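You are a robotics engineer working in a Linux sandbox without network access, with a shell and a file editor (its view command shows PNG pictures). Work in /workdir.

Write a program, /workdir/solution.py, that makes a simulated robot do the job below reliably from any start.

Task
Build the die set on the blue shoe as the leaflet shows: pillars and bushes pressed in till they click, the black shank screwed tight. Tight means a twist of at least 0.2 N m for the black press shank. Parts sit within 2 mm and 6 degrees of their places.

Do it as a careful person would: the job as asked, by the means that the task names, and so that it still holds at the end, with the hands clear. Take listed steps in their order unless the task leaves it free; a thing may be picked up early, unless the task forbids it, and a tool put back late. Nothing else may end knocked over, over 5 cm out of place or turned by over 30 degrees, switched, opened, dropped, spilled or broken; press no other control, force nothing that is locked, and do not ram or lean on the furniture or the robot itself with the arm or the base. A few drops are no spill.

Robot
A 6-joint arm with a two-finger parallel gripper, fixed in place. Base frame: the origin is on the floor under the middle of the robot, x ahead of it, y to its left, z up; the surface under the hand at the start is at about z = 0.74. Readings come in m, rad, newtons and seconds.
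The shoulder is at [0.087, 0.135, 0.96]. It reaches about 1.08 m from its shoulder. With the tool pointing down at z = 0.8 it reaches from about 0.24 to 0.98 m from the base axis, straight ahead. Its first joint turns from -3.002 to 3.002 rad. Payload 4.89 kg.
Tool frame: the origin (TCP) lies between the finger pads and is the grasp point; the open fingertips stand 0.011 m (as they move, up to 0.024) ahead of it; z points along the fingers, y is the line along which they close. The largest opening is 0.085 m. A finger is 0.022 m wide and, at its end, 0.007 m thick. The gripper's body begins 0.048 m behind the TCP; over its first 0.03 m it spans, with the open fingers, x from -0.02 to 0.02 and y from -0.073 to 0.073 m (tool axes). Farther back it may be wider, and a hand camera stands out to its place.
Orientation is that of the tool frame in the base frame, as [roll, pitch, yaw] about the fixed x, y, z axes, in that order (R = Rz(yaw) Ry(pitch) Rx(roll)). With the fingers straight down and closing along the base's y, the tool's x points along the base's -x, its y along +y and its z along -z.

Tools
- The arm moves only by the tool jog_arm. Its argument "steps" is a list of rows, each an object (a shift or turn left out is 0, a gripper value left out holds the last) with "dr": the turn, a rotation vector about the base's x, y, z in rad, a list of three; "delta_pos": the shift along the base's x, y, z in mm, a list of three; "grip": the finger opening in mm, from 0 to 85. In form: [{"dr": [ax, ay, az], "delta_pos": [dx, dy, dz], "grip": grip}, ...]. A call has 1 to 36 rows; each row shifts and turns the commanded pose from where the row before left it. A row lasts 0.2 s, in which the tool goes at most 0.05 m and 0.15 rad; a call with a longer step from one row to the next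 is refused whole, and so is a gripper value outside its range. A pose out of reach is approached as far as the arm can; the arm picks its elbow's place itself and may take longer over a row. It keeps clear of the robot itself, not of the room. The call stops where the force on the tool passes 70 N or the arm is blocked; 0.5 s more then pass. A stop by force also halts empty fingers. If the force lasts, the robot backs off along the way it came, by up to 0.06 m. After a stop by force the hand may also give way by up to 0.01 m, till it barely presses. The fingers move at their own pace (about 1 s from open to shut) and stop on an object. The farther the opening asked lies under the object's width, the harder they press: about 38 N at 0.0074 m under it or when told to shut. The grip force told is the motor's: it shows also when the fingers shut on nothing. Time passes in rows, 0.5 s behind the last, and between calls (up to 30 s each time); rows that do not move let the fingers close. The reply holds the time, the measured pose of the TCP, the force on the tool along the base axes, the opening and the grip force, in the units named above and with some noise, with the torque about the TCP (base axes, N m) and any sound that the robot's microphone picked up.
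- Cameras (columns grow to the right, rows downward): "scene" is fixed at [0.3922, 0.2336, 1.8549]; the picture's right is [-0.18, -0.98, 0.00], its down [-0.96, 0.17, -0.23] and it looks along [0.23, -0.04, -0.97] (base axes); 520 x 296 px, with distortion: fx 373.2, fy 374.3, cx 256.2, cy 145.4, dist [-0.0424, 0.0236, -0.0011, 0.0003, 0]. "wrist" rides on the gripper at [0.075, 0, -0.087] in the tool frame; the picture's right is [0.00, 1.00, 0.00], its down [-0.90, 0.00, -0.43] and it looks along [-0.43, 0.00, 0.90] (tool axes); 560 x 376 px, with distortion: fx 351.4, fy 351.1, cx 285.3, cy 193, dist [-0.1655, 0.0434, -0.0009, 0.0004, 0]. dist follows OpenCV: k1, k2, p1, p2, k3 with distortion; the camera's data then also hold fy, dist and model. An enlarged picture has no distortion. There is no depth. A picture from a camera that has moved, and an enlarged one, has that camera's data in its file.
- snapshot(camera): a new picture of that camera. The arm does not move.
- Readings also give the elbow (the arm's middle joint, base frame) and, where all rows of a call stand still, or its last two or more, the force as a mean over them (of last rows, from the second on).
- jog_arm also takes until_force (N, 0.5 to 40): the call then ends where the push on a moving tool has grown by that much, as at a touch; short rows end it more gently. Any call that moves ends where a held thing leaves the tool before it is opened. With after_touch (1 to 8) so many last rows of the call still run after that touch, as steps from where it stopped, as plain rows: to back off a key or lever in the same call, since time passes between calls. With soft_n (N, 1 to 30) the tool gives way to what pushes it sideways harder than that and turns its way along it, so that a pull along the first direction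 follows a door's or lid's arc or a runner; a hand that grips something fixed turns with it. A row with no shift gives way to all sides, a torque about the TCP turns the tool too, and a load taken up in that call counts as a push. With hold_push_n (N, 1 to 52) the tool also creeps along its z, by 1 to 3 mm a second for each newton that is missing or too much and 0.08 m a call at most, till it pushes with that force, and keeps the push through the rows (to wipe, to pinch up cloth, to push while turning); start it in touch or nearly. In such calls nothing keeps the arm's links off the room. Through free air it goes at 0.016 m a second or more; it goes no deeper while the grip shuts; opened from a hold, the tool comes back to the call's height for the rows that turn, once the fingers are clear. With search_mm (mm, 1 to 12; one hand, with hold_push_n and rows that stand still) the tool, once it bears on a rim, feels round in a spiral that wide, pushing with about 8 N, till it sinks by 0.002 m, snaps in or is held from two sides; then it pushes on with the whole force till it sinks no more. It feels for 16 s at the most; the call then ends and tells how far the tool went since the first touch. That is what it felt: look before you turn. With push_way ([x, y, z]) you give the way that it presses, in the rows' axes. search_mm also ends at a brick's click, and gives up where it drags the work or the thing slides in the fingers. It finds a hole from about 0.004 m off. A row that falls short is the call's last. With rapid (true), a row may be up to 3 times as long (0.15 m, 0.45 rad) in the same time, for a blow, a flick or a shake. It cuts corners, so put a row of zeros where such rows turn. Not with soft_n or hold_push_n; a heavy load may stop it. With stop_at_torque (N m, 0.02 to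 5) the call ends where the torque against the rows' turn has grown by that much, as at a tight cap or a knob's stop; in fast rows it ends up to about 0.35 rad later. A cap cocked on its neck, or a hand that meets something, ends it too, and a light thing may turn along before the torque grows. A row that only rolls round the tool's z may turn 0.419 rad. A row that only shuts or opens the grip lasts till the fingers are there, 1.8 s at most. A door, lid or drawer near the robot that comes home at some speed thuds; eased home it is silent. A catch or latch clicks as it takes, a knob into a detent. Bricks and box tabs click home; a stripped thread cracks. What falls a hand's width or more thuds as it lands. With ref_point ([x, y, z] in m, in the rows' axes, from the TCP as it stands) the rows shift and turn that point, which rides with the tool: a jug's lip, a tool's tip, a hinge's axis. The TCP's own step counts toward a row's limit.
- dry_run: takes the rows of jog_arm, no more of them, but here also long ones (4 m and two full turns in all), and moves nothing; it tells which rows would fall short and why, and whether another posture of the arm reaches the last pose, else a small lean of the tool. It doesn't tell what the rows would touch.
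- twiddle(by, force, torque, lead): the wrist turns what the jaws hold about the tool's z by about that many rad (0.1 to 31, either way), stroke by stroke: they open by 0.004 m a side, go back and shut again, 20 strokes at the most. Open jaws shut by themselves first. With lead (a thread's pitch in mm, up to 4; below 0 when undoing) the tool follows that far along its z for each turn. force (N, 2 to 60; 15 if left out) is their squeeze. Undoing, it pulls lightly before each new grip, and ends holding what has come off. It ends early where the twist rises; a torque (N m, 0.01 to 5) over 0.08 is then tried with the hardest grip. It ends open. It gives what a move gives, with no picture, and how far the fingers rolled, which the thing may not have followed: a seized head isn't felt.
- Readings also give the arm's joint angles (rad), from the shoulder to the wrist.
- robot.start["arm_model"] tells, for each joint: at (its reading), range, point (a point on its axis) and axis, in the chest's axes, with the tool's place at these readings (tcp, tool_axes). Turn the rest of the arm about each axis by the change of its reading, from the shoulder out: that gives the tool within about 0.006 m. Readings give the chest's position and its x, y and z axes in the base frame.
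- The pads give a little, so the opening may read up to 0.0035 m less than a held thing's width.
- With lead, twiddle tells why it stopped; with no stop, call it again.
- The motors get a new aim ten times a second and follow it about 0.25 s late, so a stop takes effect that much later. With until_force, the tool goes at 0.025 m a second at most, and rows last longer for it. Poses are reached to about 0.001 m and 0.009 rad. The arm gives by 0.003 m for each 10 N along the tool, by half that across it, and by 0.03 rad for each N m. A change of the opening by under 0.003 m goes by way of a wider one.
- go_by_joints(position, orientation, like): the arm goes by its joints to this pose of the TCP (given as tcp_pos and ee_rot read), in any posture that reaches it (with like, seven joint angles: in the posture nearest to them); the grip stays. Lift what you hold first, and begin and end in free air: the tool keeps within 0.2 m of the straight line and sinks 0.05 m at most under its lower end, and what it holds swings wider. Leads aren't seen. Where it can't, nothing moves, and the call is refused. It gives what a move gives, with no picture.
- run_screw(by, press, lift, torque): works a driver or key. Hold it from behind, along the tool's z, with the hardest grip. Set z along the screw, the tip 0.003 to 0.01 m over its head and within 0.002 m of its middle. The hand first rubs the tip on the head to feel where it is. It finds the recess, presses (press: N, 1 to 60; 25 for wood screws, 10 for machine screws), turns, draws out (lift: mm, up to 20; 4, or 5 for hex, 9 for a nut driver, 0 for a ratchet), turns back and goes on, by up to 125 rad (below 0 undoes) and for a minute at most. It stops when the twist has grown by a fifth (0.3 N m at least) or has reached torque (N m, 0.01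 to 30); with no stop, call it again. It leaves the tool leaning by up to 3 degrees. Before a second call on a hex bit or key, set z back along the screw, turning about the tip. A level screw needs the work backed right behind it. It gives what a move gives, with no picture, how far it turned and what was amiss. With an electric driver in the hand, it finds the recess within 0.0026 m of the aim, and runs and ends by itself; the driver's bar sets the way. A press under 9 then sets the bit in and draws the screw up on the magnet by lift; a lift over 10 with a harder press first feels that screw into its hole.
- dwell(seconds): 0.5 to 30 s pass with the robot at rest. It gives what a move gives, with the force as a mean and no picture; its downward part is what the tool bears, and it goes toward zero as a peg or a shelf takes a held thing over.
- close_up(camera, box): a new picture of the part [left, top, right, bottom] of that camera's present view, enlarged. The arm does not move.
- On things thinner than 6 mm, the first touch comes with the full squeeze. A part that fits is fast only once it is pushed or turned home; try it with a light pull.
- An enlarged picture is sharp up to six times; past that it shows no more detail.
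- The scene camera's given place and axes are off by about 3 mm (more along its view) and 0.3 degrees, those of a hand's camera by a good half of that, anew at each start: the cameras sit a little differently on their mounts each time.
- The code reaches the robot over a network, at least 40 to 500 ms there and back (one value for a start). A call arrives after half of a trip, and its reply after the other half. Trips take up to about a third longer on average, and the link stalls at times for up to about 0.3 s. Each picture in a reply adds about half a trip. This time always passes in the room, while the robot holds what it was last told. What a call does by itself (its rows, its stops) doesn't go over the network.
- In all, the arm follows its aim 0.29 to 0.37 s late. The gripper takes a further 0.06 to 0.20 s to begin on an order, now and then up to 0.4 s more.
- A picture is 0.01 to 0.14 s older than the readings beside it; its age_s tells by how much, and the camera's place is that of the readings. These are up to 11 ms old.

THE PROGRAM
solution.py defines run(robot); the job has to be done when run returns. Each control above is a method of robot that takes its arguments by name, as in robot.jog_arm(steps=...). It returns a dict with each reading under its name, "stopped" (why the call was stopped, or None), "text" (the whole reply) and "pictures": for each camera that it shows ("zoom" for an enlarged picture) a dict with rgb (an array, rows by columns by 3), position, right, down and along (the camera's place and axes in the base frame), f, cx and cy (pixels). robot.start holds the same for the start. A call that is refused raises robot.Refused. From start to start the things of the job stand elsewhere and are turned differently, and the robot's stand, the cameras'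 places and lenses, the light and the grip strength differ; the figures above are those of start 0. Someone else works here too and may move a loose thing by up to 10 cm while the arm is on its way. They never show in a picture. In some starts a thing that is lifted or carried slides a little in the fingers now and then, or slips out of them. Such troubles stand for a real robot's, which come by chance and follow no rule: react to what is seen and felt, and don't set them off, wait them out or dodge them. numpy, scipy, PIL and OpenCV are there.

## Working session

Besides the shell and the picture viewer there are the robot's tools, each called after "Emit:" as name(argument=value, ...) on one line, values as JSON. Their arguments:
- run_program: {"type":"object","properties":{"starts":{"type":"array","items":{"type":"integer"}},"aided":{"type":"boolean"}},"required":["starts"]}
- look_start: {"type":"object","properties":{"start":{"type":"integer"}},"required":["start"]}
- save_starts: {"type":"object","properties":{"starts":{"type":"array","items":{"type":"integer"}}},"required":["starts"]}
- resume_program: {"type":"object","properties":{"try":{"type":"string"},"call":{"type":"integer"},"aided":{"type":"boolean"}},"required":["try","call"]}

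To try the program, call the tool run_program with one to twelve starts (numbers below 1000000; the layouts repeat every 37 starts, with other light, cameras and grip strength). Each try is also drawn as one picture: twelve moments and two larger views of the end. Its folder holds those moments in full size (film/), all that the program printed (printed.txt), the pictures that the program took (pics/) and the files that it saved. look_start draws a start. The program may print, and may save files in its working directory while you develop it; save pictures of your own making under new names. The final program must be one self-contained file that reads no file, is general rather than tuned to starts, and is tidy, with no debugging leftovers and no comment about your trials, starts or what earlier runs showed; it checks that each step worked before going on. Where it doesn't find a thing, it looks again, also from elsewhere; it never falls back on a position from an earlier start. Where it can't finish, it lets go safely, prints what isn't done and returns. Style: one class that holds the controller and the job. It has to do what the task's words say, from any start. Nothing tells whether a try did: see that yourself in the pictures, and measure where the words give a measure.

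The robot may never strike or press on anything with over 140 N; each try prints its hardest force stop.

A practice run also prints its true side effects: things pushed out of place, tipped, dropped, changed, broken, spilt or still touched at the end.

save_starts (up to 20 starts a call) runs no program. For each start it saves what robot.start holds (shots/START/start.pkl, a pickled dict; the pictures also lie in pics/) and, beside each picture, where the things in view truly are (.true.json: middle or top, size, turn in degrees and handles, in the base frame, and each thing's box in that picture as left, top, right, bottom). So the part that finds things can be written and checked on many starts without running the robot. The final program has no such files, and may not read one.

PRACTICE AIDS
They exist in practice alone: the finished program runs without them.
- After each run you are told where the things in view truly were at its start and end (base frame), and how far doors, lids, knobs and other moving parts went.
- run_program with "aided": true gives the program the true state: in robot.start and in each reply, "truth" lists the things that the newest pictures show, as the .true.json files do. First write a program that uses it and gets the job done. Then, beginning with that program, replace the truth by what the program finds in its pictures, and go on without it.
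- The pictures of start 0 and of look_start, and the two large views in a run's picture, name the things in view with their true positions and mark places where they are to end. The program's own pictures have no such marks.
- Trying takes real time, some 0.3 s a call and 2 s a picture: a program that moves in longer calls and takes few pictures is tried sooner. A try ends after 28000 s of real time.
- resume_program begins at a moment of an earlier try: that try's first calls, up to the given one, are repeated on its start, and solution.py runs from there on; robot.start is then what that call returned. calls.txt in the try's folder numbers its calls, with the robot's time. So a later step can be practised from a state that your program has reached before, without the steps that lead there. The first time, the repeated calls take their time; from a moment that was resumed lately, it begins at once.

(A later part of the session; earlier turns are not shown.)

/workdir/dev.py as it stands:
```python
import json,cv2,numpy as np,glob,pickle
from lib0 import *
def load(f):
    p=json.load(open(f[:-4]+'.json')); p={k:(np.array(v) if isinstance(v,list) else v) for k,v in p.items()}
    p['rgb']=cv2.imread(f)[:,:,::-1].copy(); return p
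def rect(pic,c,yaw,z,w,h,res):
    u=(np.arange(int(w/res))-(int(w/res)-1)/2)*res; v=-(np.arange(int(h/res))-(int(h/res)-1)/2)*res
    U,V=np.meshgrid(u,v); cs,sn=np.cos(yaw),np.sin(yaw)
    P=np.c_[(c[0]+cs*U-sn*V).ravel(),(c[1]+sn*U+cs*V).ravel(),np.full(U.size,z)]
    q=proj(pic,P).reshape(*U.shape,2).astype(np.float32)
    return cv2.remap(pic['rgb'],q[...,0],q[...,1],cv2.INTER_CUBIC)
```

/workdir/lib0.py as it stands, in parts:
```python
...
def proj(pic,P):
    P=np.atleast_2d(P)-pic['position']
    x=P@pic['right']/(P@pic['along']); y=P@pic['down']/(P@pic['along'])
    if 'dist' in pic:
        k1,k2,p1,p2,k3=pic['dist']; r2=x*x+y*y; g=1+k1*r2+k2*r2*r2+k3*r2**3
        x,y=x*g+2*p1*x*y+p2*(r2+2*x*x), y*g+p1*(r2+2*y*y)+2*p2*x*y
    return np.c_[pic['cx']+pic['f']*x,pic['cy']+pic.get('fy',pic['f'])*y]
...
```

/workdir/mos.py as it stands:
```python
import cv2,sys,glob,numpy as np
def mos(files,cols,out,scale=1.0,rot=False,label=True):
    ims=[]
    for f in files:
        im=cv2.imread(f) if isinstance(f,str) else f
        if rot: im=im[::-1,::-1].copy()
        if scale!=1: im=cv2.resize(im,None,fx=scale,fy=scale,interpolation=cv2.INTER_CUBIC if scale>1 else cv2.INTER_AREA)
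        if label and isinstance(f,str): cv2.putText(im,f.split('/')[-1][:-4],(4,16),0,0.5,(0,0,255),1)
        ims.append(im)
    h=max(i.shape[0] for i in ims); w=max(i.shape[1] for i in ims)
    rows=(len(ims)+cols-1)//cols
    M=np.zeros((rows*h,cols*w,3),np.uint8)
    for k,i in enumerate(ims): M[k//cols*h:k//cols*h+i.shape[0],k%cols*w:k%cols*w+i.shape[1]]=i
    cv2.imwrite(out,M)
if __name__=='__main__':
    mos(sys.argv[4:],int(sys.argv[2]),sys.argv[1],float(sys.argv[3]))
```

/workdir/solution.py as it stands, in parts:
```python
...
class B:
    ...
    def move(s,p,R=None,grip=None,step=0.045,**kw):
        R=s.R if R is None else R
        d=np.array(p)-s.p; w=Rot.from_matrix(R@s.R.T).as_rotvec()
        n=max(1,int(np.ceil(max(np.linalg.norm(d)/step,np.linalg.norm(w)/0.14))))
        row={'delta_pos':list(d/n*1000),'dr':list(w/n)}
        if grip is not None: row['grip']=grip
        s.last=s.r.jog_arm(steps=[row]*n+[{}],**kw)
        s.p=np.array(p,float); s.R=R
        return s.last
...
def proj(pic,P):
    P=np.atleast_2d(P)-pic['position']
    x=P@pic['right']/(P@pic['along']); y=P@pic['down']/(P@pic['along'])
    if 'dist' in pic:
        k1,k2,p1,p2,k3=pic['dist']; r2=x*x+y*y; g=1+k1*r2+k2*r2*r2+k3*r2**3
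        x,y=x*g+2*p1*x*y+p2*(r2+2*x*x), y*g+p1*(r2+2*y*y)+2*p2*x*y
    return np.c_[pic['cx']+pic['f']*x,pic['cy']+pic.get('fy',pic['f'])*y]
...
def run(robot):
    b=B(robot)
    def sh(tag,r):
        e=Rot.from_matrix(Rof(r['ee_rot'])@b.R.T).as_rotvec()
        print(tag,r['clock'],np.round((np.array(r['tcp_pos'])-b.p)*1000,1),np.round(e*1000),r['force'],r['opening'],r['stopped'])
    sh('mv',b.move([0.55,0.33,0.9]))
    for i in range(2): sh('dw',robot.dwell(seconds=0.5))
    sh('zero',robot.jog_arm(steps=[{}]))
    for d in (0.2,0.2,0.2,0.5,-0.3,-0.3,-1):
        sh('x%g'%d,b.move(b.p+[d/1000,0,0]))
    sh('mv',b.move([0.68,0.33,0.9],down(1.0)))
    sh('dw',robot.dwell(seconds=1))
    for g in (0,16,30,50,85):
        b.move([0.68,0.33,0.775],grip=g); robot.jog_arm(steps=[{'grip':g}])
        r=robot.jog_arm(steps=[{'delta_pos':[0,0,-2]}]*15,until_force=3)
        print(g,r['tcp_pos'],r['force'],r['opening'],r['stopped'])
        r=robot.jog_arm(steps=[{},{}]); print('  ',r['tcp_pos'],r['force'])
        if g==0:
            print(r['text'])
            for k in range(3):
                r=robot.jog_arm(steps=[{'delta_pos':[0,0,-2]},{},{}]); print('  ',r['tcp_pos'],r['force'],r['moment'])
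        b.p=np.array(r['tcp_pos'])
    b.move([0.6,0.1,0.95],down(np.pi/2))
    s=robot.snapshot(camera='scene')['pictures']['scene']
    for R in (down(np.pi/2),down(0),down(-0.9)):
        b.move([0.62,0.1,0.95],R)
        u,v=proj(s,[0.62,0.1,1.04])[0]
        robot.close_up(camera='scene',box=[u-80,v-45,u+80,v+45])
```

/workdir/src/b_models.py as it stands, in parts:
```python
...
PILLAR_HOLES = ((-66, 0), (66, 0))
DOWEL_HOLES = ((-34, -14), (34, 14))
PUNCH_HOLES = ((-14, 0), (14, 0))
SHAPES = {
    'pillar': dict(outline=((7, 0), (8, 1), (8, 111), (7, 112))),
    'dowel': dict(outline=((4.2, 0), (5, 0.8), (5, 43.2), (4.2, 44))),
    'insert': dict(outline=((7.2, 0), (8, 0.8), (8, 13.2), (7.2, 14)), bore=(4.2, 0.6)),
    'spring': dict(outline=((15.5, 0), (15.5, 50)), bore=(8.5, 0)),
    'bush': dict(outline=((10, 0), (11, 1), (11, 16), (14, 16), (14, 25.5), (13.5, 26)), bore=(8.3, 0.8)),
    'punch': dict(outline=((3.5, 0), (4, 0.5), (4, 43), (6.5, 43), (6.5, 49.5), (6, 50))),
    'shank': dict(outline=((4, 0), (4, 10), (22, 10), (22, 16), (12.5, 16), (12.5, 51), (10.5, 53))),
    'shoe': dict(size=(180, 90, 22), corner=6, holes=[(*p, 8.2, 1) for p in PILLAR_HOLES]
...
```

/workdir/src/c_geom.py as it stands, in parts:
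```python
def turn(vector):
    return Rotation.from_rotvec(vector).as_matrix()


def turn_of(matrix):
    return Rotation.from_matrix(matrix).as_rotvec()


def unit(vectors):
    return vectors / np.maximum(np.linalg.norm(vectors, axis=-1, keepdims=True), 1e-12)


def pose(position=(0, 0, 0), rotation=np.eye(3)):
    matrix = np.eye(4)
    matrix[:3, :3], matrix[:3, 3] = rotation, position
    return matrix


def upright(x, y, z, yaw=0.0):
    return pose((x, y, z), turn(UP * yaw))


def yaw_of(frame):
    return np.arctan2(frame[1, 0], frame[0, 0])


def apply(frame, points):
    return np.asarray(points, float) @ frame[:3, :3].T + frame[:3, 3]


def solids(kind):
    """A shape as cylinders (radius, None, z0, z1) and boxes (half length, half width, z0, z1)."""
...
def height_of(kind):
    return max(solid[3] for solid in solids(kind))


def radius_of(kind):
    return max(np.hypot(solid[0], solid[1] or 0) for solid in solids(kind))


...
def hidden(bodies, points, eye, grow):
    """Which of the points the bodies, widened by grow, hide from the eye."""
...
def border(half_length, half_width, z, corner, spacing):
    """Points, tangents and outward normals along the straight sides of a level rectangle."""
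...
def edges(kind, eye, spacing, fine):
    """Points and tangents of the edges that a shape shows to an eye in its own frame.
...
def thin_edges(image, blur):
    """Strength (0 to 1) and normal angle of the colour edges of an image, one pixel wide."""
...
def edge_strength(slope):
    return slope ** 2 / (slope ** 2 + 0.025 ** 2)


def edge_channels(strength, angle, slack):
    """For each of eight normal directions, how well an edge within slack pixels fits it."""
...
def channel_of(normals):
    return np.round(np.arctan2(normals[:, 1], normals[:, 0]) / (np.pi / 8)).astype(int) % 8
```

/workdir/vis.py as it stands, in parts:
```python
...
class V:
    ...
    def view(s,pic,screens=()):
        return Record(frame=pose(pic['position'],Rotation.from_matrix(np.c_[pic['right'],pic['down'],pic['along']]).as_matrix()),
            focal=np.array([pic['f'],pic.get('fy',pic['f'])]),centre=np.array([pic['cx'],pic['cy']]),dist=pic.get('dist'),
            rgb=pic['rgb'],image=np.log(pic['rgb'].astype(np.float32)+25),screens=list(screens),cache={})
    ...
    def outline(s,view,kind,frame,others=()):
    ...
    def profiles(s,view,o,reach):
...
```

View /workdir/v/a.png

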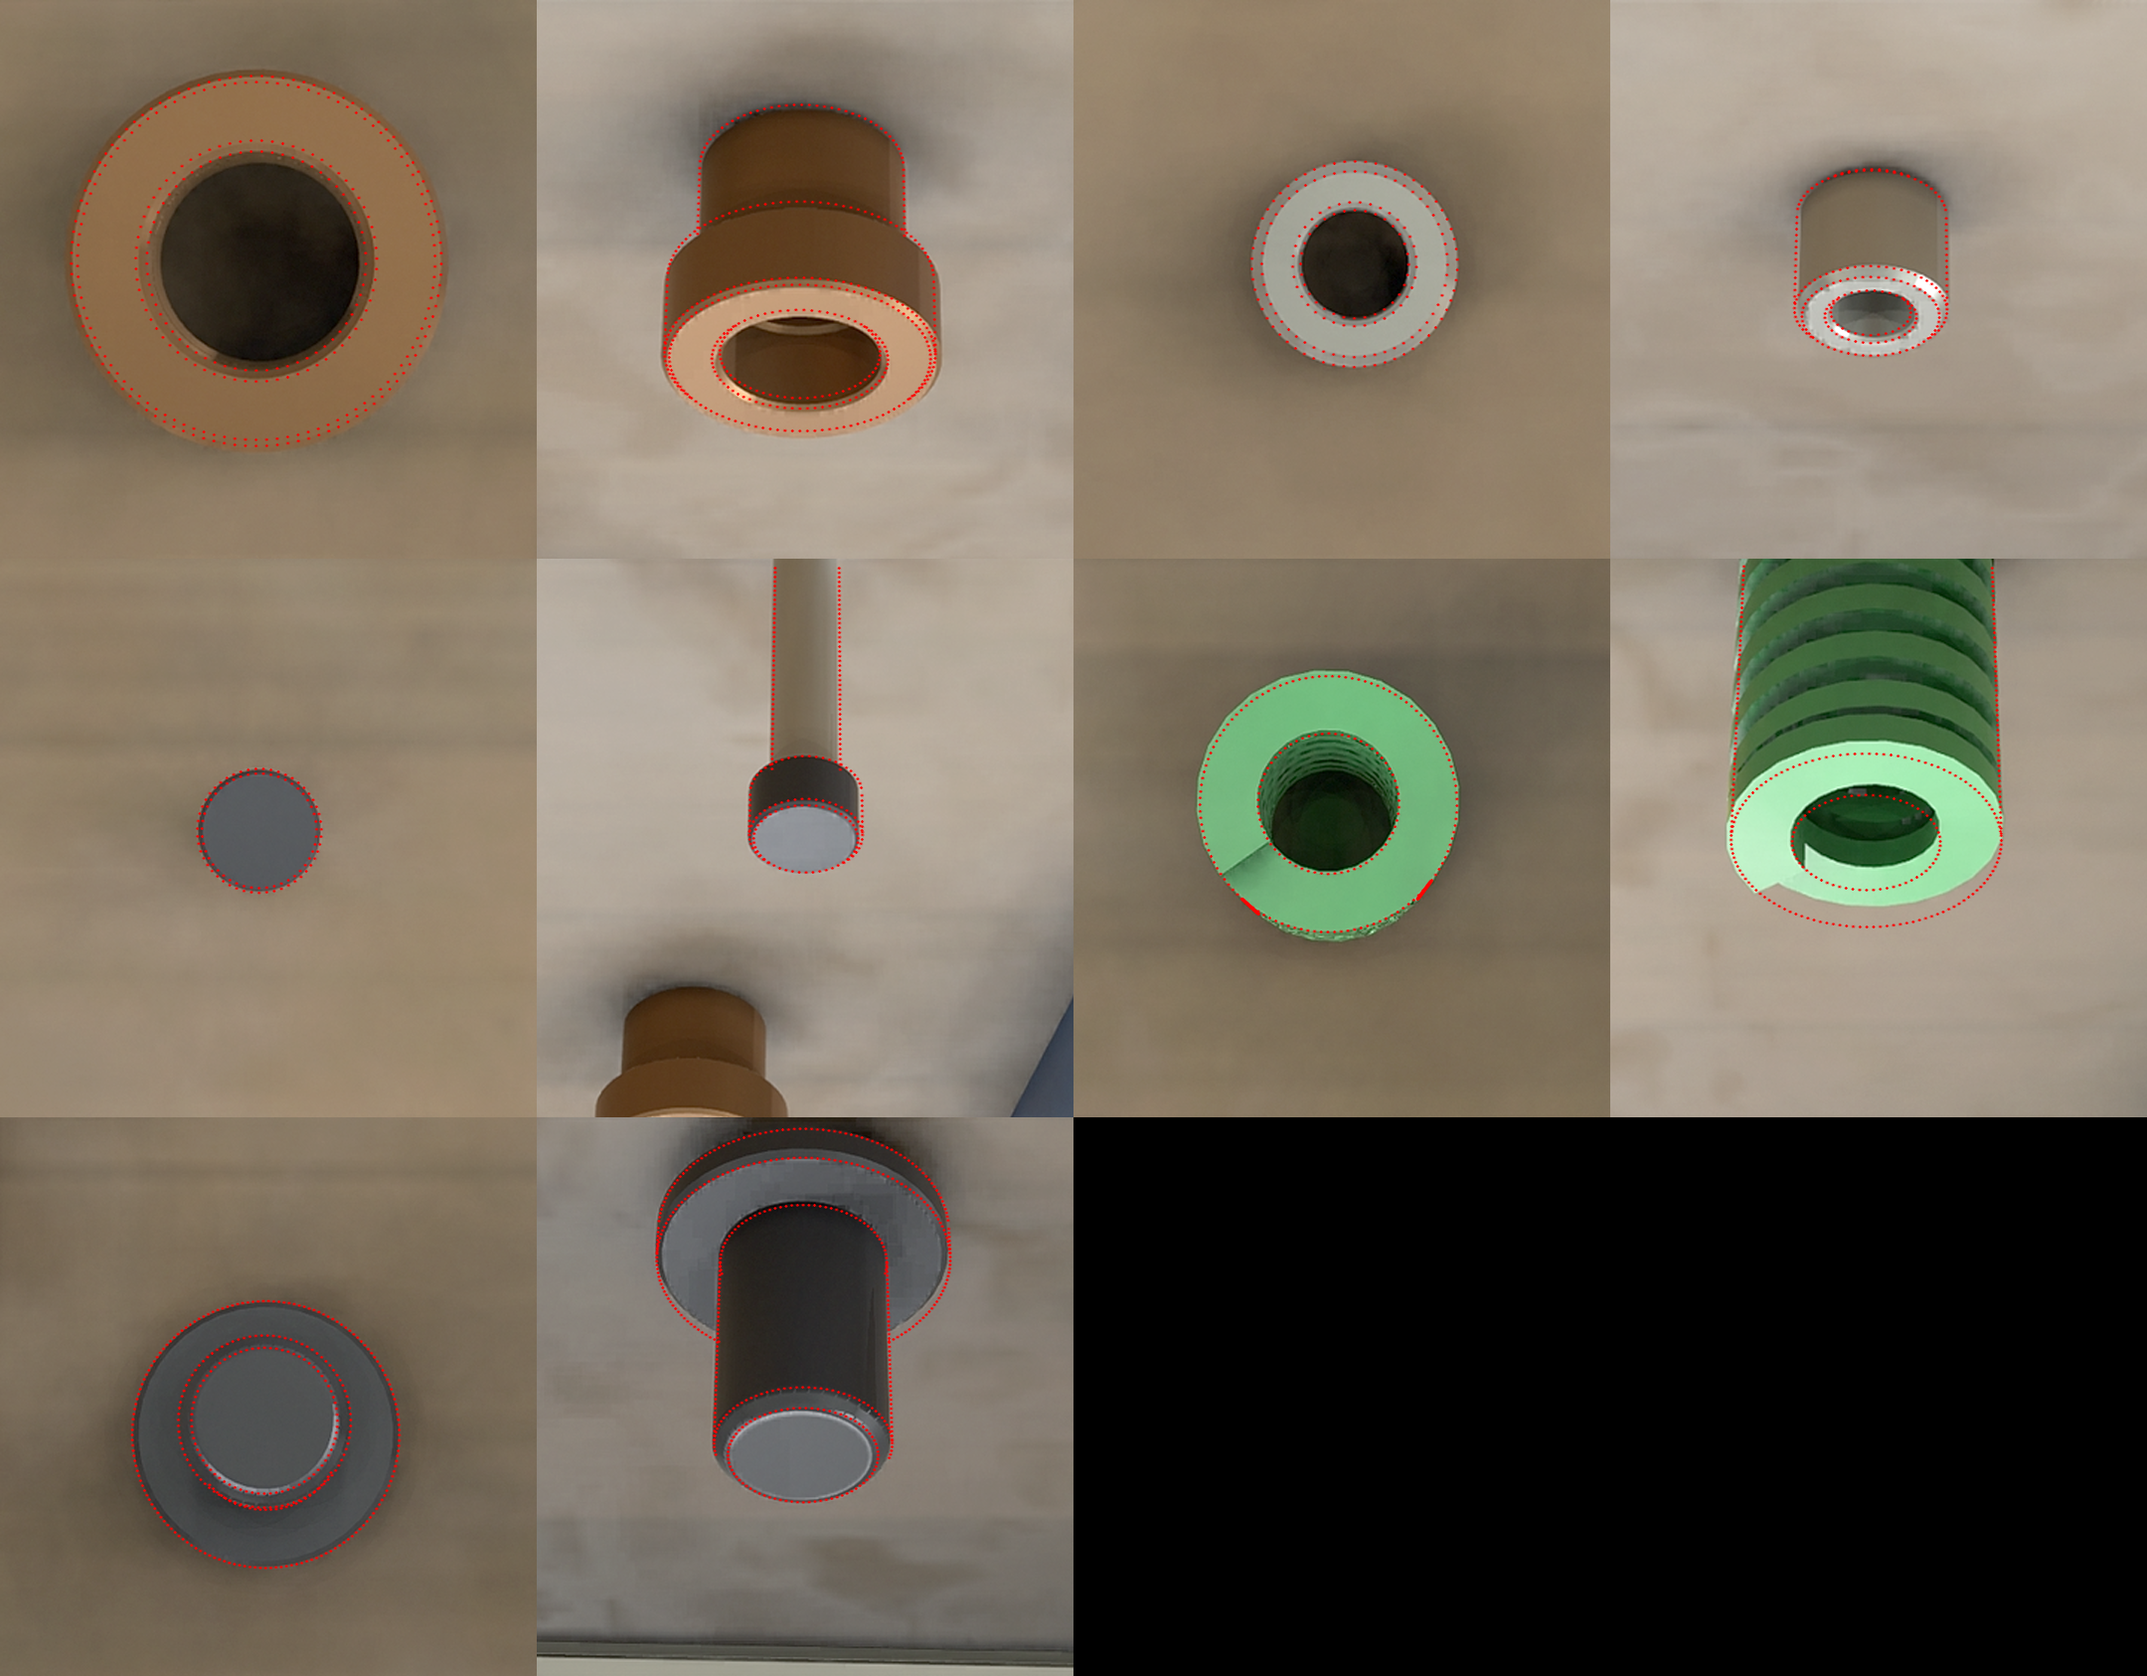

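```bash
cd /workdir; cat > t3.py <<'E'
from dev import load,proj
from vis import *
from mos import mos
d='runs/005_start11/pics/'
ims=[]
for n,ax in (('051',(-1,0,0)),('049',(-1,0,0))):
    p=load(d+n+'_zoom.png')
    U,Z=np.meshgrid(np.arange(-120,120,.33),np.arange(-170,40,.33))
    P=np.array([0.62,0.1,0.95])+U[...,None]*np.array(ax)*MM-Z[...,None]*UP*MM
    q=proj(p,P.reshape(-1,3)).reshape(*U.shape,2).astype(np.float32)
    im=cv2.remap((255*(p['rgb'][:,:,::-1]/255)**.6).astype(np.uint8),q[...,0],q[...,1],cv2.INTER_CUBIC)
    for u in range(-120,120,20):
        for z in range(-160,40,20): cv2.circle(im,(int((u+120)/.33),int((z+170)/.33)),3 if u==0 or z==0 else 2,(0,0,255) if u==0 or z==0 else (0,255,255),-1)
    ims.append(im)
mos(ims,2,'v/a.png')
import vis
v=V(); v.mount=np.load('mount0.npy'); d='runs/004_start0/pics/'
W=lambda n:v.view(load(d+n+'_zoom.png'))
def fit(k,ns,xy,f,p0):
    ws=[W(n) for n in ns]
    def sc(p):
        SHAPES[k]=f(*p[2:]); t=0
        for w in ws:
            o=v.outline(w,k,upright(xy[0]+p[0]*MM,xy[1]+p[1]*MM,TABLE)); D,Wt=v.profiles(w,o,4)
            t+=(Wt*np.exp(-.5*(D/1.2)**2)).max(1).mean()
        return t/len(ws)
    p=np.array([0,0]+list(p0),float); b=sc(p)
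    for st in (.4,.2,.2,.1,.1):
        for i in range(len(p)):
            for m in (-2,-1,1,2):
                q=p.copy(); q[i]+=m*st; s=sc(q)
                if s>b: b,p=s,q
    print(k,np.round(p,2),b)
fit('bush',('045','050'),(0.5753,0.0242),lambda a,z,R,H,c,r,e:dict(outline=((a-1,0),(a,1),(a,z),(R,z),(R,H-c),(R-c,H)),bore=(r,e)),(11,17,14.5,26.4,.5,8,.6))
fit('insert',('055','060'),(0.6755,-0.2097),lambda R,H,c,r,e:dict(outline=((R-c,0),(R,c),(R,H-c),(R-c,H)),bore=(r,e)),(8,14,.8,4.2,.5))
fit('punch',('065','070'),(0.472,0.042),lambda a,z,R,H,c:dict(outline=((a-.5,0),(a,.5),(a,z),(R,z),(R,H-c),(R-c,H))),(4,43,6.4,50,.5))
fit('shank',('085','090'),(0.7652,0.0883),lambda z,z2,R,c,r,H,e:dict(outline=((4,0),(4,z),(R,z),(R,z2-c),(R-c,z2),(r,z2),(r,H-e),(r-e,H))),(9,15,22,.8,12.5,53,2))
fit('spring',('075','080'),(0.4447,0.4975),lambda R,H,r:dict(outline=((R,0),(R,H)),bore=(r,0)),(16,48,8.5))
E
python3 t3.py
```

```text
bush [ 0.1  0.1 10.9 17.1 14.5 26.5  0.6  8.3  0.6] 0.7554682728600215
insert [ 0.1  0.1  8.1 14.   1.   4.2  0.6] 0.7251877855770388
punch [ 0.  -0.2  4.  42.8  6.4 49.6 -0. ] 0.8311877721815745
shank [-0.1 -0.1  9.7 15.3 22.   1.  12.4 53.4  1.7] 0.8197682117793499
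spring [-0.6 -0.1 15.9 47.2  8.6] 0.7166595360416441
```

View /workdir/v/a.png

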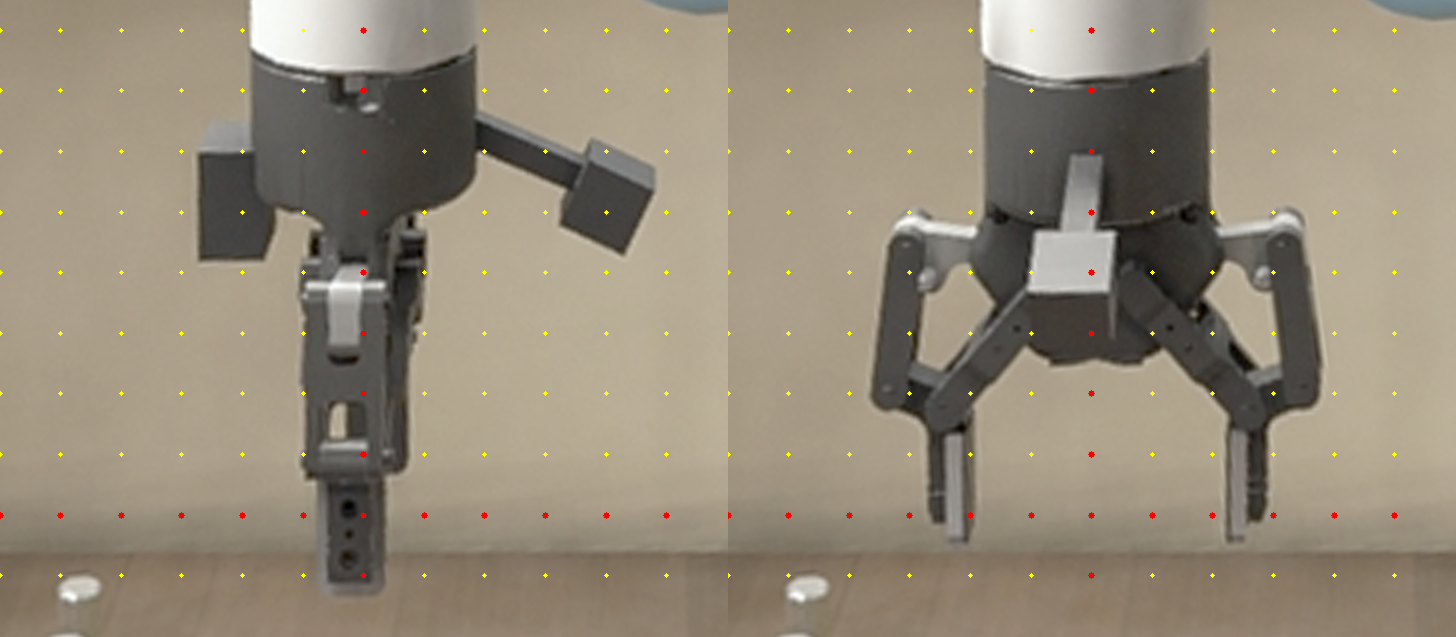

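```bash
cd /workdir; python3 - <<'E'
import re
s=open('src/b_models.py').read()
s=s.replace("((7.2, 0), (8, 0.8), (8, 13.2), (7.2, 14)), bore=(4.2, 0.6)","((7.1, 0), (8, 0.9), (8, 13.1), (7.1, 14)), bore=(4.2, 0.6)")
s=s.replace("((15.5, 0), (15.5, 50)), bore=(8.5, 0)","((15.9, 0), (15.9, 48)), bore=(8.6, 0)")
s=s.replace("((10, 0), (11, 1), (11, 16), (14, 16), (14, 25.5), (13.5, 26)), bore=(8.3, 0.8)","((10, 0), (11, 1), (11, 17), (14.5, 17), (14.5, 25.8), (13.9, 26.4)), bore=(8.3, 0.6)")
s=s.replace("(6.5, 43), (6.5, 49.5), (6, 50)","(6.4, 43), (6.4, 49.6), (6, 50)")
s=s.replace("((4, 0), (4, 10), (22, 10), (22, 16), (12.5, 16), (12.5, 51), (10.5, 53))","((4, 0), (4, 9.5), (22, 9.5), (22, 14.3), (21, 15.3), (12.5, 15.3), (12.5, 51.5),\n                           (10.7, 53.3))")
open('src/b_models.py','w').write(s)
E
cat > src/d_class.py <<'E'


def tool_rotation(yaw, lean=0.0):
    """Fingers down and leaning towards the heading yaw, with the camera on the side they lean from."""
    return turn(UP * yaw) @ turn((0, -lean, 0)) @ np.diag([-1.0, 1.0, -1.0])


def wrap(angle, period=2 * np.pi):
    return (angle + period / 2) % period - period / 2


def fingertip(opening):
    """How far the fingertips stand ahead of the tool's origin."""
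    return np.interp(opening, np.array([0, 16, 30, 50, 70, 85]) * MM, np.array([23.9, 24.2, 23.5, 20.8, 16.2, 11]) * MM)


def hand_bodies(tool, opening):
    """The hand as boxes and cylinders."""
    tip, half = fingertip(opening) / MM, opening / MM / 2
    boxes = [(0, 0, 20, 30, -110, -48), (80, 0, 16, 14, -124, -90), (52, 0, 16, 6, -135, -108),
             (-42, 0, 13, 16, -126, -88)]
    for side in (-1, 1):
        boxes += [(0, side * (half + 3.5), 11, 3.5, tip - 38, tip), (0, side * (half + 10), 8, 3.5, tip - 38, tip - 6),
                  (0, side * (half + 8), 19.5, 8, -60, tip - 38), (0, side * (half + 22), 14, 10, -70, tip - 42),
                  (0, side * 48, 14, 20, -100, -58)]
    bodies = [(tool @ pose((x * MM, y * MM, 0)), [tuple(np.array(box) * MM)]) for x, y, *box in boxes]
    return bodies + [(tool, [(39 * MM, None, -200 * MM, -105 * MM), (50 * MM, None, -300 * MM, -190 * MM)])]


class Setback(Exception):
    """A step did not work out; the message says what was seen or felt."""


class DieSetBuilder:
    def __init__(self, robot):
        self.robot = robot
        self.mount = np.zeros(6)
        self.parts = []
        self.held = None
        self.read(robot.start)
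        self.aim = self.tool.copy()
        self.grip = 85 * MM
        model = robot.start['arm_model']
        points = np.array(model['point']) + robot.start['chest position']
        across = np.array(model['axis'][1])
        flat = points - np.outer((points - points[0]) @ across, across)
        links = np.linalg.norm(np.diff(flat, axis=0), axis=1)
        self.arm = Record(base=points[0], offset=(points[6] - points[0]) @ across, span=links[2] + links[3], wrist=links[5],
                          hand=np.linalg.norm(np.subtract(model['tcp'], model['point'][6]) - np.multiply(
                              model['axis'][6], np.dot(np.subtract(model['point'][5], model['point'][6]), model['axis'][6]))))

    # ---------------------------------------------------------------- moving

    def read(self, reply):
        self.reply = reply
        self.tool = pose(reply['tcp_pos'], Rotation.from_euler('xyz', reply['ee_rot']).as_matrix())
        self.force = np.array(reply.get('mean force', reply['force']))
        self.opening = reply['opening']
        return reply

    def posture(self, tool):
        """First joint's angle, reach to spare and last joint's angle for a pose of the tool."""
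        wrist = tool[:3, 3] - self.arm.hand * tool[:3, 2] - self.arm.base
        heading = np.arctan2(wrist[1], wrist[0]) - np.arcsin(min(1.0, self.arm.offset / np.hypot(*wrist[:2])))
        across = np.array([-np.sin(heading), np.cos(heading), 0])
        link = unit(np.cross(tool[:3, 2], across))
        spare = self.arm.span - np.linalg.norm(wrist - self.arm.wrist * link - self.arm.offset * across)
        return heading, spare, np.arctan2(tool[:3, 1] @ link, -tool[:3, 0] @ link)

    def reachable(self, tool, spare=0.012):
        _, left, roll = self.posture(tool)
        return left > spare and abs(roll) < 2.85

    def between(self, start, end, shares):
        """Poses on the way from start to end, rolling the way that the last joint can."""
        yaws = []
        for tool in (start, end):
            heading = self.posture(tool)[0]
            yaws.append(heading + wrap(np.arctan2(-tool[0, 1], tool[1, 1]) - heading))
        first, last = (turn(-UP * yaw) @ tool[:3, :3] for yaw, tool in zip(yaws, (start, end)))
        tilt = turn_of(last @ first.T)
        return [pose(start[:3, 3] + share * (end[:3, 3] - start[:3, 3]),
                     turn(UP * (yaws[0] + share * (yaws[1] - yaws[0]))) @ turn(share * tilt) @ first) for share in shares]

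    def path(self, start, end, step):
        probe = self.between(start, end, (0, 0.01))
        angle = 100 * np.linalg.norm(turn_of(probe[1][:3, :3] @ probe[0][:3, :3].T))
        count = int(np.ceil(max(np.linalg.norm(end[:3, 3] - start[:3, 3]) / step, angle / 0.135, 1)))
        return self.between(start, end, np.arange(1, count + 1) / count)

    def jog(self, rows, **options):
        """Runs rows as they are. Where the call may have moved the aim, it is taken from the readings."""
        reply = self.read(self.robot.jog_arm(steps=rows, **options))
        if reply['stopped'] or 'hold_push_n' in options:
            self.aim = self.tool.copy()
            self.aim[2, 3] -= self.force[2] * 0.3 * MM
        return reply

    def glide(self, *goals, step=0.045, grip=None, rest=0, **options):
        """Moves through the goals in straight lines and tells whether it got there unhindered."""
        rows = []
        for goal in goals:
            for following in self.path(self.aim, goal, step):
                rows.append({'delta_pos': ((following[:3, 3] - self.aim[:3, 3]) / MM).tolist(),
                             'dr': turn_of(following[:3, :3] @ self.aim[:3, :3].T).tolist()})
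                self.aim = following
        rows += [{'delta_pos': [0, 0, 0]}] * rest
        if grip is not None:
            rows[0], self.grip = dict(rows[0], grip=grip / MM), grip
        return not any(self.jog(rows[k:k + 36], **options)['stopped'] for k in range(0, len(rows), 36))

    def set_grip(self, opening):
        self.grip = opening
        self.jog([{'grip': opening / MM}])

    def raised(self, tool, rise):
        return pose(UP * rise) @ tool

    def travel(self, goal, grip=None):
        """Goes to a pose over the top of the things on the bench."""
        level = 0.93 + (0.09 if self.held and self.held.kind == 'pillar' else 0.03 if self.held else 0)
        self.glide(self.raised(self.aim, max(0, level - self.aim[2, 3])), self.raised(goal, max(0, level - goal[2, 3])), goal, grip=grip, rest=1)

    def settle(self, goal, point=(0, 0, 0), within=0.35 * MM):
        """Corrects the aim till a point that rides with the tool is where it would be at the goal."""
        for _ in range(4):
            miss = apply(goal, point) - apply(self.tool, point)
            twist = turn_of(goal[:3, :3] @ self.tool[:3, :3].T)
            if np.hypot(*miss[:2]) < within and abs(miss[2]) < 0.8 * MM and np.linalg.norm(twist) < 0.006:
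                break
            twist *= np.linalg.norm(twist) > 0.004
            shift = miss - np.cross(twist, self.tool[:3, :3] @ point)
            self.glide(pose(self.aim[:3, 3] + 0.8 * shift, turn(0.8 * twist) @ self.aim[:3, :3]))

    # ---------------------------------------------------------------- seeing

    def view_of(self, picture):
        axes = Rotation.from_matrix(np.c_[picture['right'], picture['down'], picture['along']]).as_matrix()
        return Record(frame=pose(picture['position'], axes), centre=np.array([picture['cx'], picture['cy']]),
                      focal=np.array([picture['f'], picture.get('fy', picture['f'])]), dist=picture.get('dist'),
                      rgb=picture['rgb'], image=np.log(picture['rgb'].astype(np.float32) + 25), tool=self.tool,
                      screens=hand_bodies(self.tool, self.opening)[4:-1], cache={})

    def camera(self, view):
        return view.frame @ pose(self.mount[:3], turn(self.mount[3:]))

    def project(self, view, points):
        camera = self.camera(view)
        local = (points - camera[:3, 3]) @ camera[:3, :3]
        flat = local[..., :2] / np.maximum(local[..., 2:], 1e-3)
        if view.dist is not None:
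            k1, k2, p1, p2, k3 = view.dist
            x, y = flat[..., 0], flat[..., 1]
            r2 = np.minimum(x * x + y * y, 2)
            gain = 1 + r2 * (k1 + r2 * (k2 + r2 * k3))
            flat = np.stack([x * gain + 2 * p1 * x * y + p2 * (r2 + 2 * x * x),
                             y * gain + p1 * (r2 + 2 * y * y) + 2 * p2 * x * y], -1)
        return flat * view.focal + view.centre

    def look(self, points=None):
        """A picture from the hand camera, enlarged round the points if any are given."""
        if points is not None:
            self.lens.frame = self.tool @ self.lens_in_tool
            pixels = self.project(self.lens, points)
            size = np.array(self.lens.image.shape[1::-1])
            share = np.clip((np.ptp(pixels, axis=0) / size).max(), 1 / 6, 1)
            corner = np.clip((pixels.min(0) + pixels.max(0) - share * size) / 2, 0, (1 - share) * size)
            if share < 0.9:
                reply = self.robot.close_up(camera='wrist', box=[*corner.tolist(), *(corner + share * size).tolist()])
                return self.view_of(reply['pictures']['zoom'])
        return self.view_of(self.robot.snapshot(camera='wrist')['pictures']['wrist'])

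    def envelope(self, kind, frame, margin):
        a, b, _, _ = max(solids(kind))
        return np.vstack([apply(frame, border(a + margin, (b or a) + margin, z, 0, 1)[0])
                          for z in (-margin / 2, height_of(kind) + margin / 2)])

    def outline(self, view, kind, frame, others=()):
        """The edges of a shape that a view should show: on the shape, in the picture, and their normals."""
        eye = self.camera(view)[:3, 3]
        scale = np.linalg.norm(eye - apply(frame, UP * height_of(kind))) / view.focal[0]
        local, tangents = edges(kind, apply(np.linalg.inv(frame), eye), max(4 * scale, 0.8 * MM), scale < 0.42 * MM)
        points = apply(frame, local)
        pixels = self.project(view, points)
        shown = (pixels > 3).all(1) & (pixels < np.subtract(view.image.shape[1::-1], 4)).all(1)
        shown &= ~hidden(view.screens, points, eye, 0.6 * MM) & ~hidden(others, points, eye, -0.3 * MM)
        along = unit(self.project(view, apply(frame, local + 1e-4 * tangents)) - pixels)
        return Record(local=local[shown], pixels=pixels[shown], normals=along[shown, ::-1] * (-1, 1), scale=scale)

    def edges_near(self, view, outline, reach):
        """Offsets and strengths of the picture's edges along the normals of an outline."""
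        steps = np.arange(-reach - 1.5, reach + 1.6, 0.5)
        if 'smooth' not in view.cache:
            view.cache['smooth'] = cv2.GaussianBlur(view.image, (0, 0), 0.6)
        profile = 0
        for side in (-1.5, 0, 1.5):
            spots = (outline.pixels + side * outline.normals[:, ::-1] * (1, -1))[:, None] + steps[:, None] * outline.normals[:, None]
            profile = profile + cv2.remap(view.cache['smooth'], spots.astype(np.float32), None, cv2.INTER_LINEAR,
                                          borderMode=cv2.BORDER_REPLICATE) / 3
        slope = np.sqrt(((profile[:, 2:] - profile[:, :-2]) ** 2).mean(2))
        before, here, after = slope[:, :-2], slope[:, 1:-1], slope[:, 2:]
        peak = (here >= before) & (here > after)
        offsets = steps[2:-2] + 0.25 * (before - after) / np.minimum(before - 2 * here + after, -1e-9) * peak
        return offsets, edge_strength(here) * peak

    def search(self, sights, place, grids, slack):
        """The values on a grid for which place(values, sight) puts the most edges where the pictures have them."""
        count = len(grids)
        trials = np.stack(np.meshgrid(*grids, indexing='ij'), -1).reshape(-1, count)
        total, points = np.zeros(len(trials)), 0
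        for sight in sights:
            view = sight.view
            outline = self.outline(view, sight.kind, place(np.zeros(count), sight), sight.others)
            if len(outline.local) < 8:
                continue
            pixels = float(np.clip(round(2 * slack / outline.scale) / 2, 1, 4))
            if pixels not in view.cache:
                view.cache[pixels] = edge_channels(*thin_edges(view.image, 0.8), pixels)
            channels = view.cache[pixels]
            motion = np.stack([self.project(view, apply(place(axis * 1e-4, sight), outline.local)) - outline.pixels
                               for axis in np.eye(count)], -1) / 1e-4
            for start, moves, channel in zip(outline.pixels, motion, channel_of(outline.normals)):
                u, v = np.clip(np.rint(start + trials @ moves.T), 0, np.subtract(channels.shape[:0:-1], 1)).astype(int).T
                total += channels[channel, v, u]
            points += len(motion)
        return trials[total.argmax()], total.max() / max(points, 1)

    def polish(self, sights, place, values, spread, widths=(2.5, 1.5, 1.0, 0.8)):
        """Refines values by least squares on the nearest edges; gives them and the share of edges matched."""
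        values, prior, matched = np.array(values, float), np.diag(1 / np.square(spread)), 0.0
        first = values.copy()
        for width in widths:
            motions, offsets, strengths = [], [], []
            for sight in sights:
                outline = self.outline(sight.view, sight.kind, place(values, sight), sight.others)
                if len(outline.local):
                    near = self.edges_near(sight.view, outline, np.ceil(2.5 * width))
                    offsets.append(near[0])
                    strengths.append(near[1])
                    motions.append(np.stack([((self.project(sight.view, apply(place(values + axis * 1e-5, sight), outline.local))
                                               - outline.pixels) * outline.normals).sum(1) / 1e-5
                                             for axis in np.eye(len(values))], -1))
            if not motions:
                break
            motions, offsets, strengths = np.vstack(motions), np.vstack(offsets), np.vstack(strengths)
            change = np.zeros(len(values))
            for _ in range(6):
                miss = offsets - (motions @ change)[:, None]
                weights = strengths * np.exp(-0.5 * (miss / width) ** 2)
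                support = weights.sum(1) + 1e-9
                trust = 0.2 * support / (support + 0.15)
                change = np.linalg.solve(motions.T @ (motions * trust[:, None]) + prior,
                                         motions.T @ (trust * (weights * offsets).sum(1) / support) + prior @ (first - values))
            values = values + change
            matched = (strengths * np.exp(-0.5 * (miss / 1.2) ** 2)).max(1).mean()
        return values, matched

    def bodies(self, but=()):
        return [(self.frame_of(part), solids(part.kind)) for part in self.parts if not any(part is other for other in but)]

    def frame_of(self, part):
        """Where a part is: its own frame is given in that of what carries it."""
        if part is self.held:
            return self.tool @ part.frame
        return part.frame if part.carrier is None else self.frame_of(part.carrier) @ part.frame

    def family(self, part):
        """A part and all that has been seated on it."""
        return [part] + [member for other in self.parts if other.carrier is part for member in self.family(other)]

    def sights(self, views, part, members=None):
        inverse = np.linalg.inv(self.frame_of(part))
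        return [Record(view=view, kind=member.kind, offset=inverse @ self.frame_of(member), others=self.bodies([member]))
                for view in views for member in members or self.family(part)]

    def measure(self, part, views, play):
        """Measures a part that stands within play of where it is thought to be; gives its frame and match."""
        frame = self.frame_of(part)
        flat = 'size' in SHAPES[part.kind]
        reach = radius_of(part.kind)
        for span, slack in ((play, max(play / 8, 0.5 * MM)), (1.5 * MM, 0.3 * MM)):
            def place(values, sight, start=frame):
                return pose((values[0], values[1], 0)) @ start @ upright(0, 0, 0, values[2]) @ sight.offset
            grid = np.arange(-int(span / slack), int(span / slack) + 1) * slack
            sights = self.sights(views, part)
            values, _ = self.search(sights, place, [grid, grid, grid / reach if flat else [0.0]], slack)
            frame = place(values, Record(offset=np.eye(4)))
        values, matched = self.polish(sights, place, values, (MM, MM, 0.02 if flat else 1e-6))
        frame = place(values, Record(offset=np.eye(4)))
        self.note('measure', part.kind, (frame[:3, 3] - self.frame_of(part)[:3, 3]) / MM, matched, views=views, sights=sights, frame=frame)  #D
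        return frame, matched

    def viewpoint(self, target, distance, yaw, lean):
        rotation = tool_rotation(yaw, lean)
        return pose(target - rotation @ apply(self.lens_in_tool, (0, 0, distance)), rotation)

    def calibrate(self, shoe):
        """Finds how the hand camera sits on its mount from pictures of the shoe taken from several sides."""
        centre = apply(shoe.frame, UP * height_of('shoe'))
        heading = np.arctan2(centre[1], centre[0])
        views = []
        for yaw, lean, distance in ((-1.4, 0.0, 0.24), (0.0, 0.3, 0.3), (0.0, -0.15, 0.24), (1.4, 0.0, 0.24)):
            goal = self.viewpoint(centre, distance, heading + yaw, lean)
            if self.reachable(goal):
                self.travel(goal)
                views.append(self.look(self.envelope('shoe', shoe.frame, 6 * MM)))
        start = self.measure(shoe, views, 6 * MM)[0]

        def place(values, sight):
            self.mount = values[:6].copy()
            return pose(values[6:9]) @ start @ upright(0, 0, 0, values[9])
        values, matched = self.polish(self.sights(views, shoe), place, np.zeros(10), [3 * MM] * 3 + [0.005] * 3 + [3 * MM] * 3 + [0.02],
                                      (10, 8, 6, 4, 3, 2, 1.5, 1, 0.8))
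        shoe.frame = place(values, None)
        self.note('calibrated', values / MM, matched, shoe.frame[:3, 3] / MM, np.degrees(yaw_of(shoe.frame)), len(views), views=views, sights=self.sights(views, shoe), frame=shoe.frame)  #D
E
cat > src/y_debug.py <<'E'

    def note(self, *words, views=(), sights=(), frame=None):
        text = ' '.join(np.array2string(w, precision=2, suppress_small=True) if isinstance(w, np.ndarray) else f'{w:.3f}' if isinstance(w, float) else str(w) for w in words)
        names = []
        for view in views:
            self.drawn = getattr(self, 'drawn', 0) + 1
            im = np.ascontiguousarray((255 * (view.rgb[:, :, ::-1] / 255) ** 0.75).astype(np.uint8))
            for sight in sights:
                if sight.view is view:
                    for u, v in self.outline(view, sight.kind, frame @ sight.offset, sight.others).pixels:
                        im[int(round(v)), int(round(u))] = (0, 0, 255)
            cv2.putText(im, text[:70], (3, 368), 0, 0.45, (0, 255, 255), 1)
            cv2.imwrite(f'd{self.drawn:03d}.jpg', im, [cv2.IMWRITE_JPEG_QUALITY, 93])
            names.append(f'd{self.drawn:03d}')
        with open('log.txt', 'a') as f:
            f.write(f"{self.reply.get('clock', 0):6.1f} {text} {' '.join(names)}\n")
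E
cat > src/x_exp.py <<'E'

    def say(self, tag, reply=None):
        r = reply or self.reply
        extra = [l for l in r['text'].split('\n') if not l.startswith(('clock', 'tcp_pos', 'ee_rot', 'force', 'mean force', 'moment', 'opening', 'grip_force', 'joint', 'elbow', 'chest'))]
        pos = self.frame_of(self.held)[:3, 3] if self.held else self.tool[:3, 3]
        self.note(tag, pos / MM, self.force, r['moment'], 'open %.1f' % (r['opening'] / MM), r['grip_force'], extra)

    def pick(self, part, yaw, width, tip):
        frame = self.frame_of(part)
        top = apply(frame, UP * height_of(part.kind))
        self.travel(self.viewpoint(top, 0.22, yaw, 0), grip=85 * MM)
        part.frame, m = self.measure(part, [self.look(self.envelope(part.kind, frame, 6 * MM))], 5 * MM)
        frame = part.frame
        if 'size' in SHAPES[part.kind]:
            yaw = yaw + wrap(yaw_of(frame) - yaw, np.pi)
        goal = pose(apply(frame, UP * (tip + fingertip(width))), tool_rotation(yaw))
        clear = height_of(part.kind) - tip + 12 * MM
        self.glide(self.raised(goal, max(clear, self.aim[2, 3] - goal[2, 3])), self.raised(goal, clear), grip=width + 14 * MM)
        self.glide(goal, step=0.01)
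        self.settle(goal)
        self.say('down')
        self.set_grip(0)
        self.say('gripped')
        part.frame = np.linalg.inv(self.tool) @ frame
        part.frame[1, 3] = 0
        self.held = part
        self.glide(self.raised(self.aim, 0.04), step=0.012, rest=3)
        self.say('lifted')
        self.in_hand(part)

    def in_hand(self, part):
        frame = self.frame_of(part)
        view = self.look(self.envelope(part.kind, frame, 3 * MM))
        sights = self.sights([view], part)
        def place(v, sight):
            return self.tool @ pose(v[:3], turn(v[3:])) @ part.frame @ sight.offset
        v, m = self.polish(sights, place, np.zeros(6), [MM, .3 * MM, MM, .003, .02, .003], (5, 3, 2, 1.5, 1))
        self.note('inhand', part.kind, v / MM, m, views=[view], sights=sights, frame=place(v, Record(offset=np.eye(4))))

    def seat(self, part, carrier, spot, entry, yaw, press, stop=0.0):
        def goal_for():
            slot = self.frame_of(carrier) @ pose(np.array(spot) * MM)
            own = pose((0, 0, 0), tool_rotation(yaw)) @ part.frame
            spin = wrap(yaw_of(own) - yaw_of(slot))
            if 'size' in SHAPES[part.kind]:
                spin = np.round(spin / np.pi) * np.pi
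            return slot @ upright(0, 0, 0, spin) @ np.linalg.inv(part.frame), upright(*np.array(spot) * MM, spin)
        goal, _ = goal_for()
        self.travel(self.raised(goal, entry + 0.03))
        self.in_hand(part)
        carrier.frame, m = self.measure(carrier, [self.look(self.envelope(carrier.kind, carrier.frame, 4 * MM))], 3 * MM)
        goal, local = goal_for()
        self.glide(self.raised(goal, entry + 3 * MM), step=0.012)
        self.settle(self.raised(goal, entry + 3 * MM), part.frame[:3, 3])
        self.note('goal', (goal @ part.frame)[:3, 3] / MM)
        self.say('above')
        self.glide(self.raised(self.aim, -entry - 3 * MM + stop - (0 if stop else 8 * MM)), step=0.004, until_force=8)
        self.say('lowered')
        for f in press:
            self.jog([{'delta_pos': [0, 0, 0]}] * 10, hold_push_n=f)
            self.say('pressed %d' % f)
        if press:
            self.glide(self.tool)
        self.set_grip(self.opening + 14 * MM)
        self.say('released')
        self.held = None
        part.carrier, part.frame = carrier, local
        self.glide(self.raised(self.aim, 0.02), self.raised(self.aim, 0.12), step=0.02, grip=None)
        top = apply(self.frame_of(part), UP * height_of(part.kind))
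        self.travel(self.viewpoint(top, 0.24, yaw, 0.25), grip=85 * MM)
        view = self.look(self.envelope(part.kind, self.frame_of(part), 8 * MM))
        sights = self.sights([view], part, [part])
        frame = self.frame_of(part)
        def place(v, sight):
            return pose(UP * v[0]) @ frame
        v, m = self.search(sights, place, [np.arange(-10, 10, .25) * MM], .3 * MM)
        self.note('height', part.kind, v / MM, m, views=[view], sights=sights, frame=place(v, None))

    def run(self):
        self.lens = self.view_of(self.robot.start['pictures']['wrist'])
        self.lens_in_tool = np.linalg.inv(self.tool) @ self.lens.frame
        self.note(self.arm, self.lens_in_tool * 1000)
        names = {'blue die shoe': 'shoe', 'steel dowel': 'dowel', 'black die plate': 'die', 'brass stripper plate': 'stripper', 'aluminium top shoe': 'top', 'round die insert': 'insert', 'green die spring': 'spring', 'headed punch': 'punch', 'guide pillar': 'pillar', 'bronze guide bush': 'bush'}
        P = {}
        for t in self.robot.start['truth']:
            part = Record(kind=names[t['name']], frame=upright(*t['centre'][:2], t['foot_top_z'][0], np.radians(t['yaw'])), carrier=None)
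            self.parts.append(part); P.setdefault(part.kind, []).append(part)
        shank = Record(kind='shank', frame=upright(0.7652, 0.0883, TABLE), carrier=None); self.parts.append(shank)
        shoe, top = P['shoe'][0], P['top'][0]
        self.calibrate(shoe)
        a = yaw_of(shoe.frame); rack = np.radians(-66)
        for part, spot in zip(P['pillar'], PILLAR_HOLES):
            self.pick(part, rack + np.pi, 16 * MM, 82 * MM)
            self.seat(part, shoe, (*spot, 4), 18 * MM, a + np.pi / 2, (15, 25, 35, 45))
        for part, spot in zip(P['dowel'], DOWEL_HOLES):
            self.pick(part, rack + np.pi, 10 * MM, 28 * MM)
            self.seat(part, shoe, (*spot, 10), 12 * MM, a + (np.pi if spot[0] > 0 else 0), (15,))
        self.pick(P['die'][0], yaw_of(P['die'][0].frame), 50 * MM, 3 * MM)
        self.seat(P['die'][0], shoe, (0, 0, 22), 32 * MM, a, ())
        for part, spot in zip(P['insert'], PUNCH_HOLES):
            self.pick(part, 0, 16 * MM, 7 * MM)
            self.seat(part, shoe, (*spot, 22), 14 * MM, a + (np.pi if spot[0] > 0 else 0), (), 8 * MM)
        self.pick(P['stripper'][0], yaw_of(P['stripper'][0].frame), 50 * MM, 3 * MM)
        self.seat(P['stripper'][0], shoe, (0, 0, 36), 18 * MM, a, ())
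        for part, spot in zip(P['spring'], PILLAR_HOLES):
            self.pick(part, 0.5, 31 * MM, 30 * MM)
            self.seat(part, shoe, (*spot, 22), 94 * MM, a + np.pi / 2, ())
        for part, spot in zip(P['bush'], PILLAR_HOLES):
            self.pick(part, 0, 28 * MM, 18.5 * MM)
            self.seat(part, top, (*spot, 1), 17 * MM, yaw_of(top.frame) - np.pi / 2, (15, 25, 35, 45))
        self.pick(top, yaw_of(top.frame) - np.pi, 50 * MM, 3 * MM)
        self.seat(top, shoe, (0, 0, 72), 44 * MM, a, ())
        for part, spot in zip(P['punch'], PUNCH_HOLES):
            self.pick(part, 0, 13 * MM, 42 * MM)
            self.seat(part, shoe, (*spot, 40), 50 * MM, a + np.pi / 2, (), 9 * MM)
        self.pick(shank, 0, 25 * MM, 28 * MM)
        goal = shoe.frame @ pose((0, 0, 90 * MM))
        goal = pose(goal[:3, 3] - tool_rotation(0) @ shank.frame[:3, 3], tool_rotation(0))
        self.travel(self.raised(goal, 0.02))
        self.glide(self.raised(goal, 3 * MM))
        self.settle(self.raised(goal, 3 * MM), shank.frame[:3, 3])
        self.say('above')
        self.glide(self.raised(self.aim, -15 * MM), step=0.003, until_force=6)
        self.say('lowered')
        self.robot.close_up(camera='wrist', box=[200, 150, 370, 330])
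E
cat > src/z_tail.py <<'E'


def run(robot):
    DieSetBuilder(robot).run()
E
cat src/{a_head,b_models,c_geom,d_class,x_exp,y_debug,z_tail}.py > solution.py
```

```text
(no output)
```

Emit:
run_program(starts=[0], aided=true)

```text
start 0: the program ran to its end; ended at 690 s after 386 calls; force stops 0; side effects: die shank is still touched; picture: runs/006_start0/film.png
truly, at the start (base frame, m): blue die shoe middle [0.595, 0.167, 0.751], turned -104.0 degrees; steel dowel middle [0.81, 0.384, 0.772], turned -66.0 degrees; steel dowel middle [0.828, 0.344, 0.772], turned -66.0 degrees; black die plate middle [0.756, 0.198, 0.747], turned 11.0 degrees; brass stripper plate middle [0.484, 0.395, 0.746], turned 42.0 degrees; aluminium top shoe middle [0.562, -0.197, 0.749], turned 115.0 degrees; round die insert middle [0.825, -0.078, 0.747], turned -104.0 degrees; green die spring middle [0.444, 0.497, 0.765], turned -54.0 degrees; headed punch middle [0.472, 0.042, 0.765], turned 124.0 degrees; round die insert middle [0.675, -0.21, 0.747], turned -166.0 degrees; green die spring middle [0.572, 0.561, 0.765], turned -50.0 degrees; headed punch middle [0.852, -0.153, 0.765], turned -177.0 degrees; guide pillar middle [0.773, 0.468, 0.806], turned -66.0 degrees; guide pillar middle [0.792, 0.426, 0.806], turned -66.0 degrees; bronze guide bush middle [0.575, 0.024, 0.753], turned 80.0 degrees; bronze guide bush middle [0.83, -0.296, 0.753], turned 168.0 degrees
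truly, at the end (base frame, m): blue die shoe middle [0.595, 0.167, 0.751], turned -104.0 degrees; steel dowel middle [0.589, 0.204, 0.772], turned 78.0 degrees; black die plate middle [0.595, 0.168, 0.769], turned -104.0 degrees; brass stripper plate middle [0.595, 0.168, 0.782], turned -104.0 degrees; aluminium top shoe middle [0.597, 0.167, 0.821], turned 76.0 degrees; green die spring middle [0.61, 0.231, 0.787], turned -97.0 degrees; headed punch middle [0.414, 0.268, 0.745], turned -110.0 degrees; green die spring middle [0.578, 0.103, 0.787], turned -93.0 degrees; headed punch middle [0.465, 0.199, 0.745], turned 89.0 degrees; guide pillar middle [0.611, 0.231, 0.8], turned 166.0 degrees; guide pillar middle [0.578, 0.103, 0.8], turned 166.0 degrees; bronze guide bush middle [0.505, 0.113, 0.753], turned 79.0 degrees; bronze guide bush middle [0.481, 0.285, 0.753], turned -47.0 degrees; black press shank middle [0.594, 0.164, 0.857], turned 75.0 degrees; short beech block middle [0.717, -0.045, 0.754], turned -90.0 degrees; drilled beech block middle [0.8, 0.406, 0.754], turned -66.0 degrees
```

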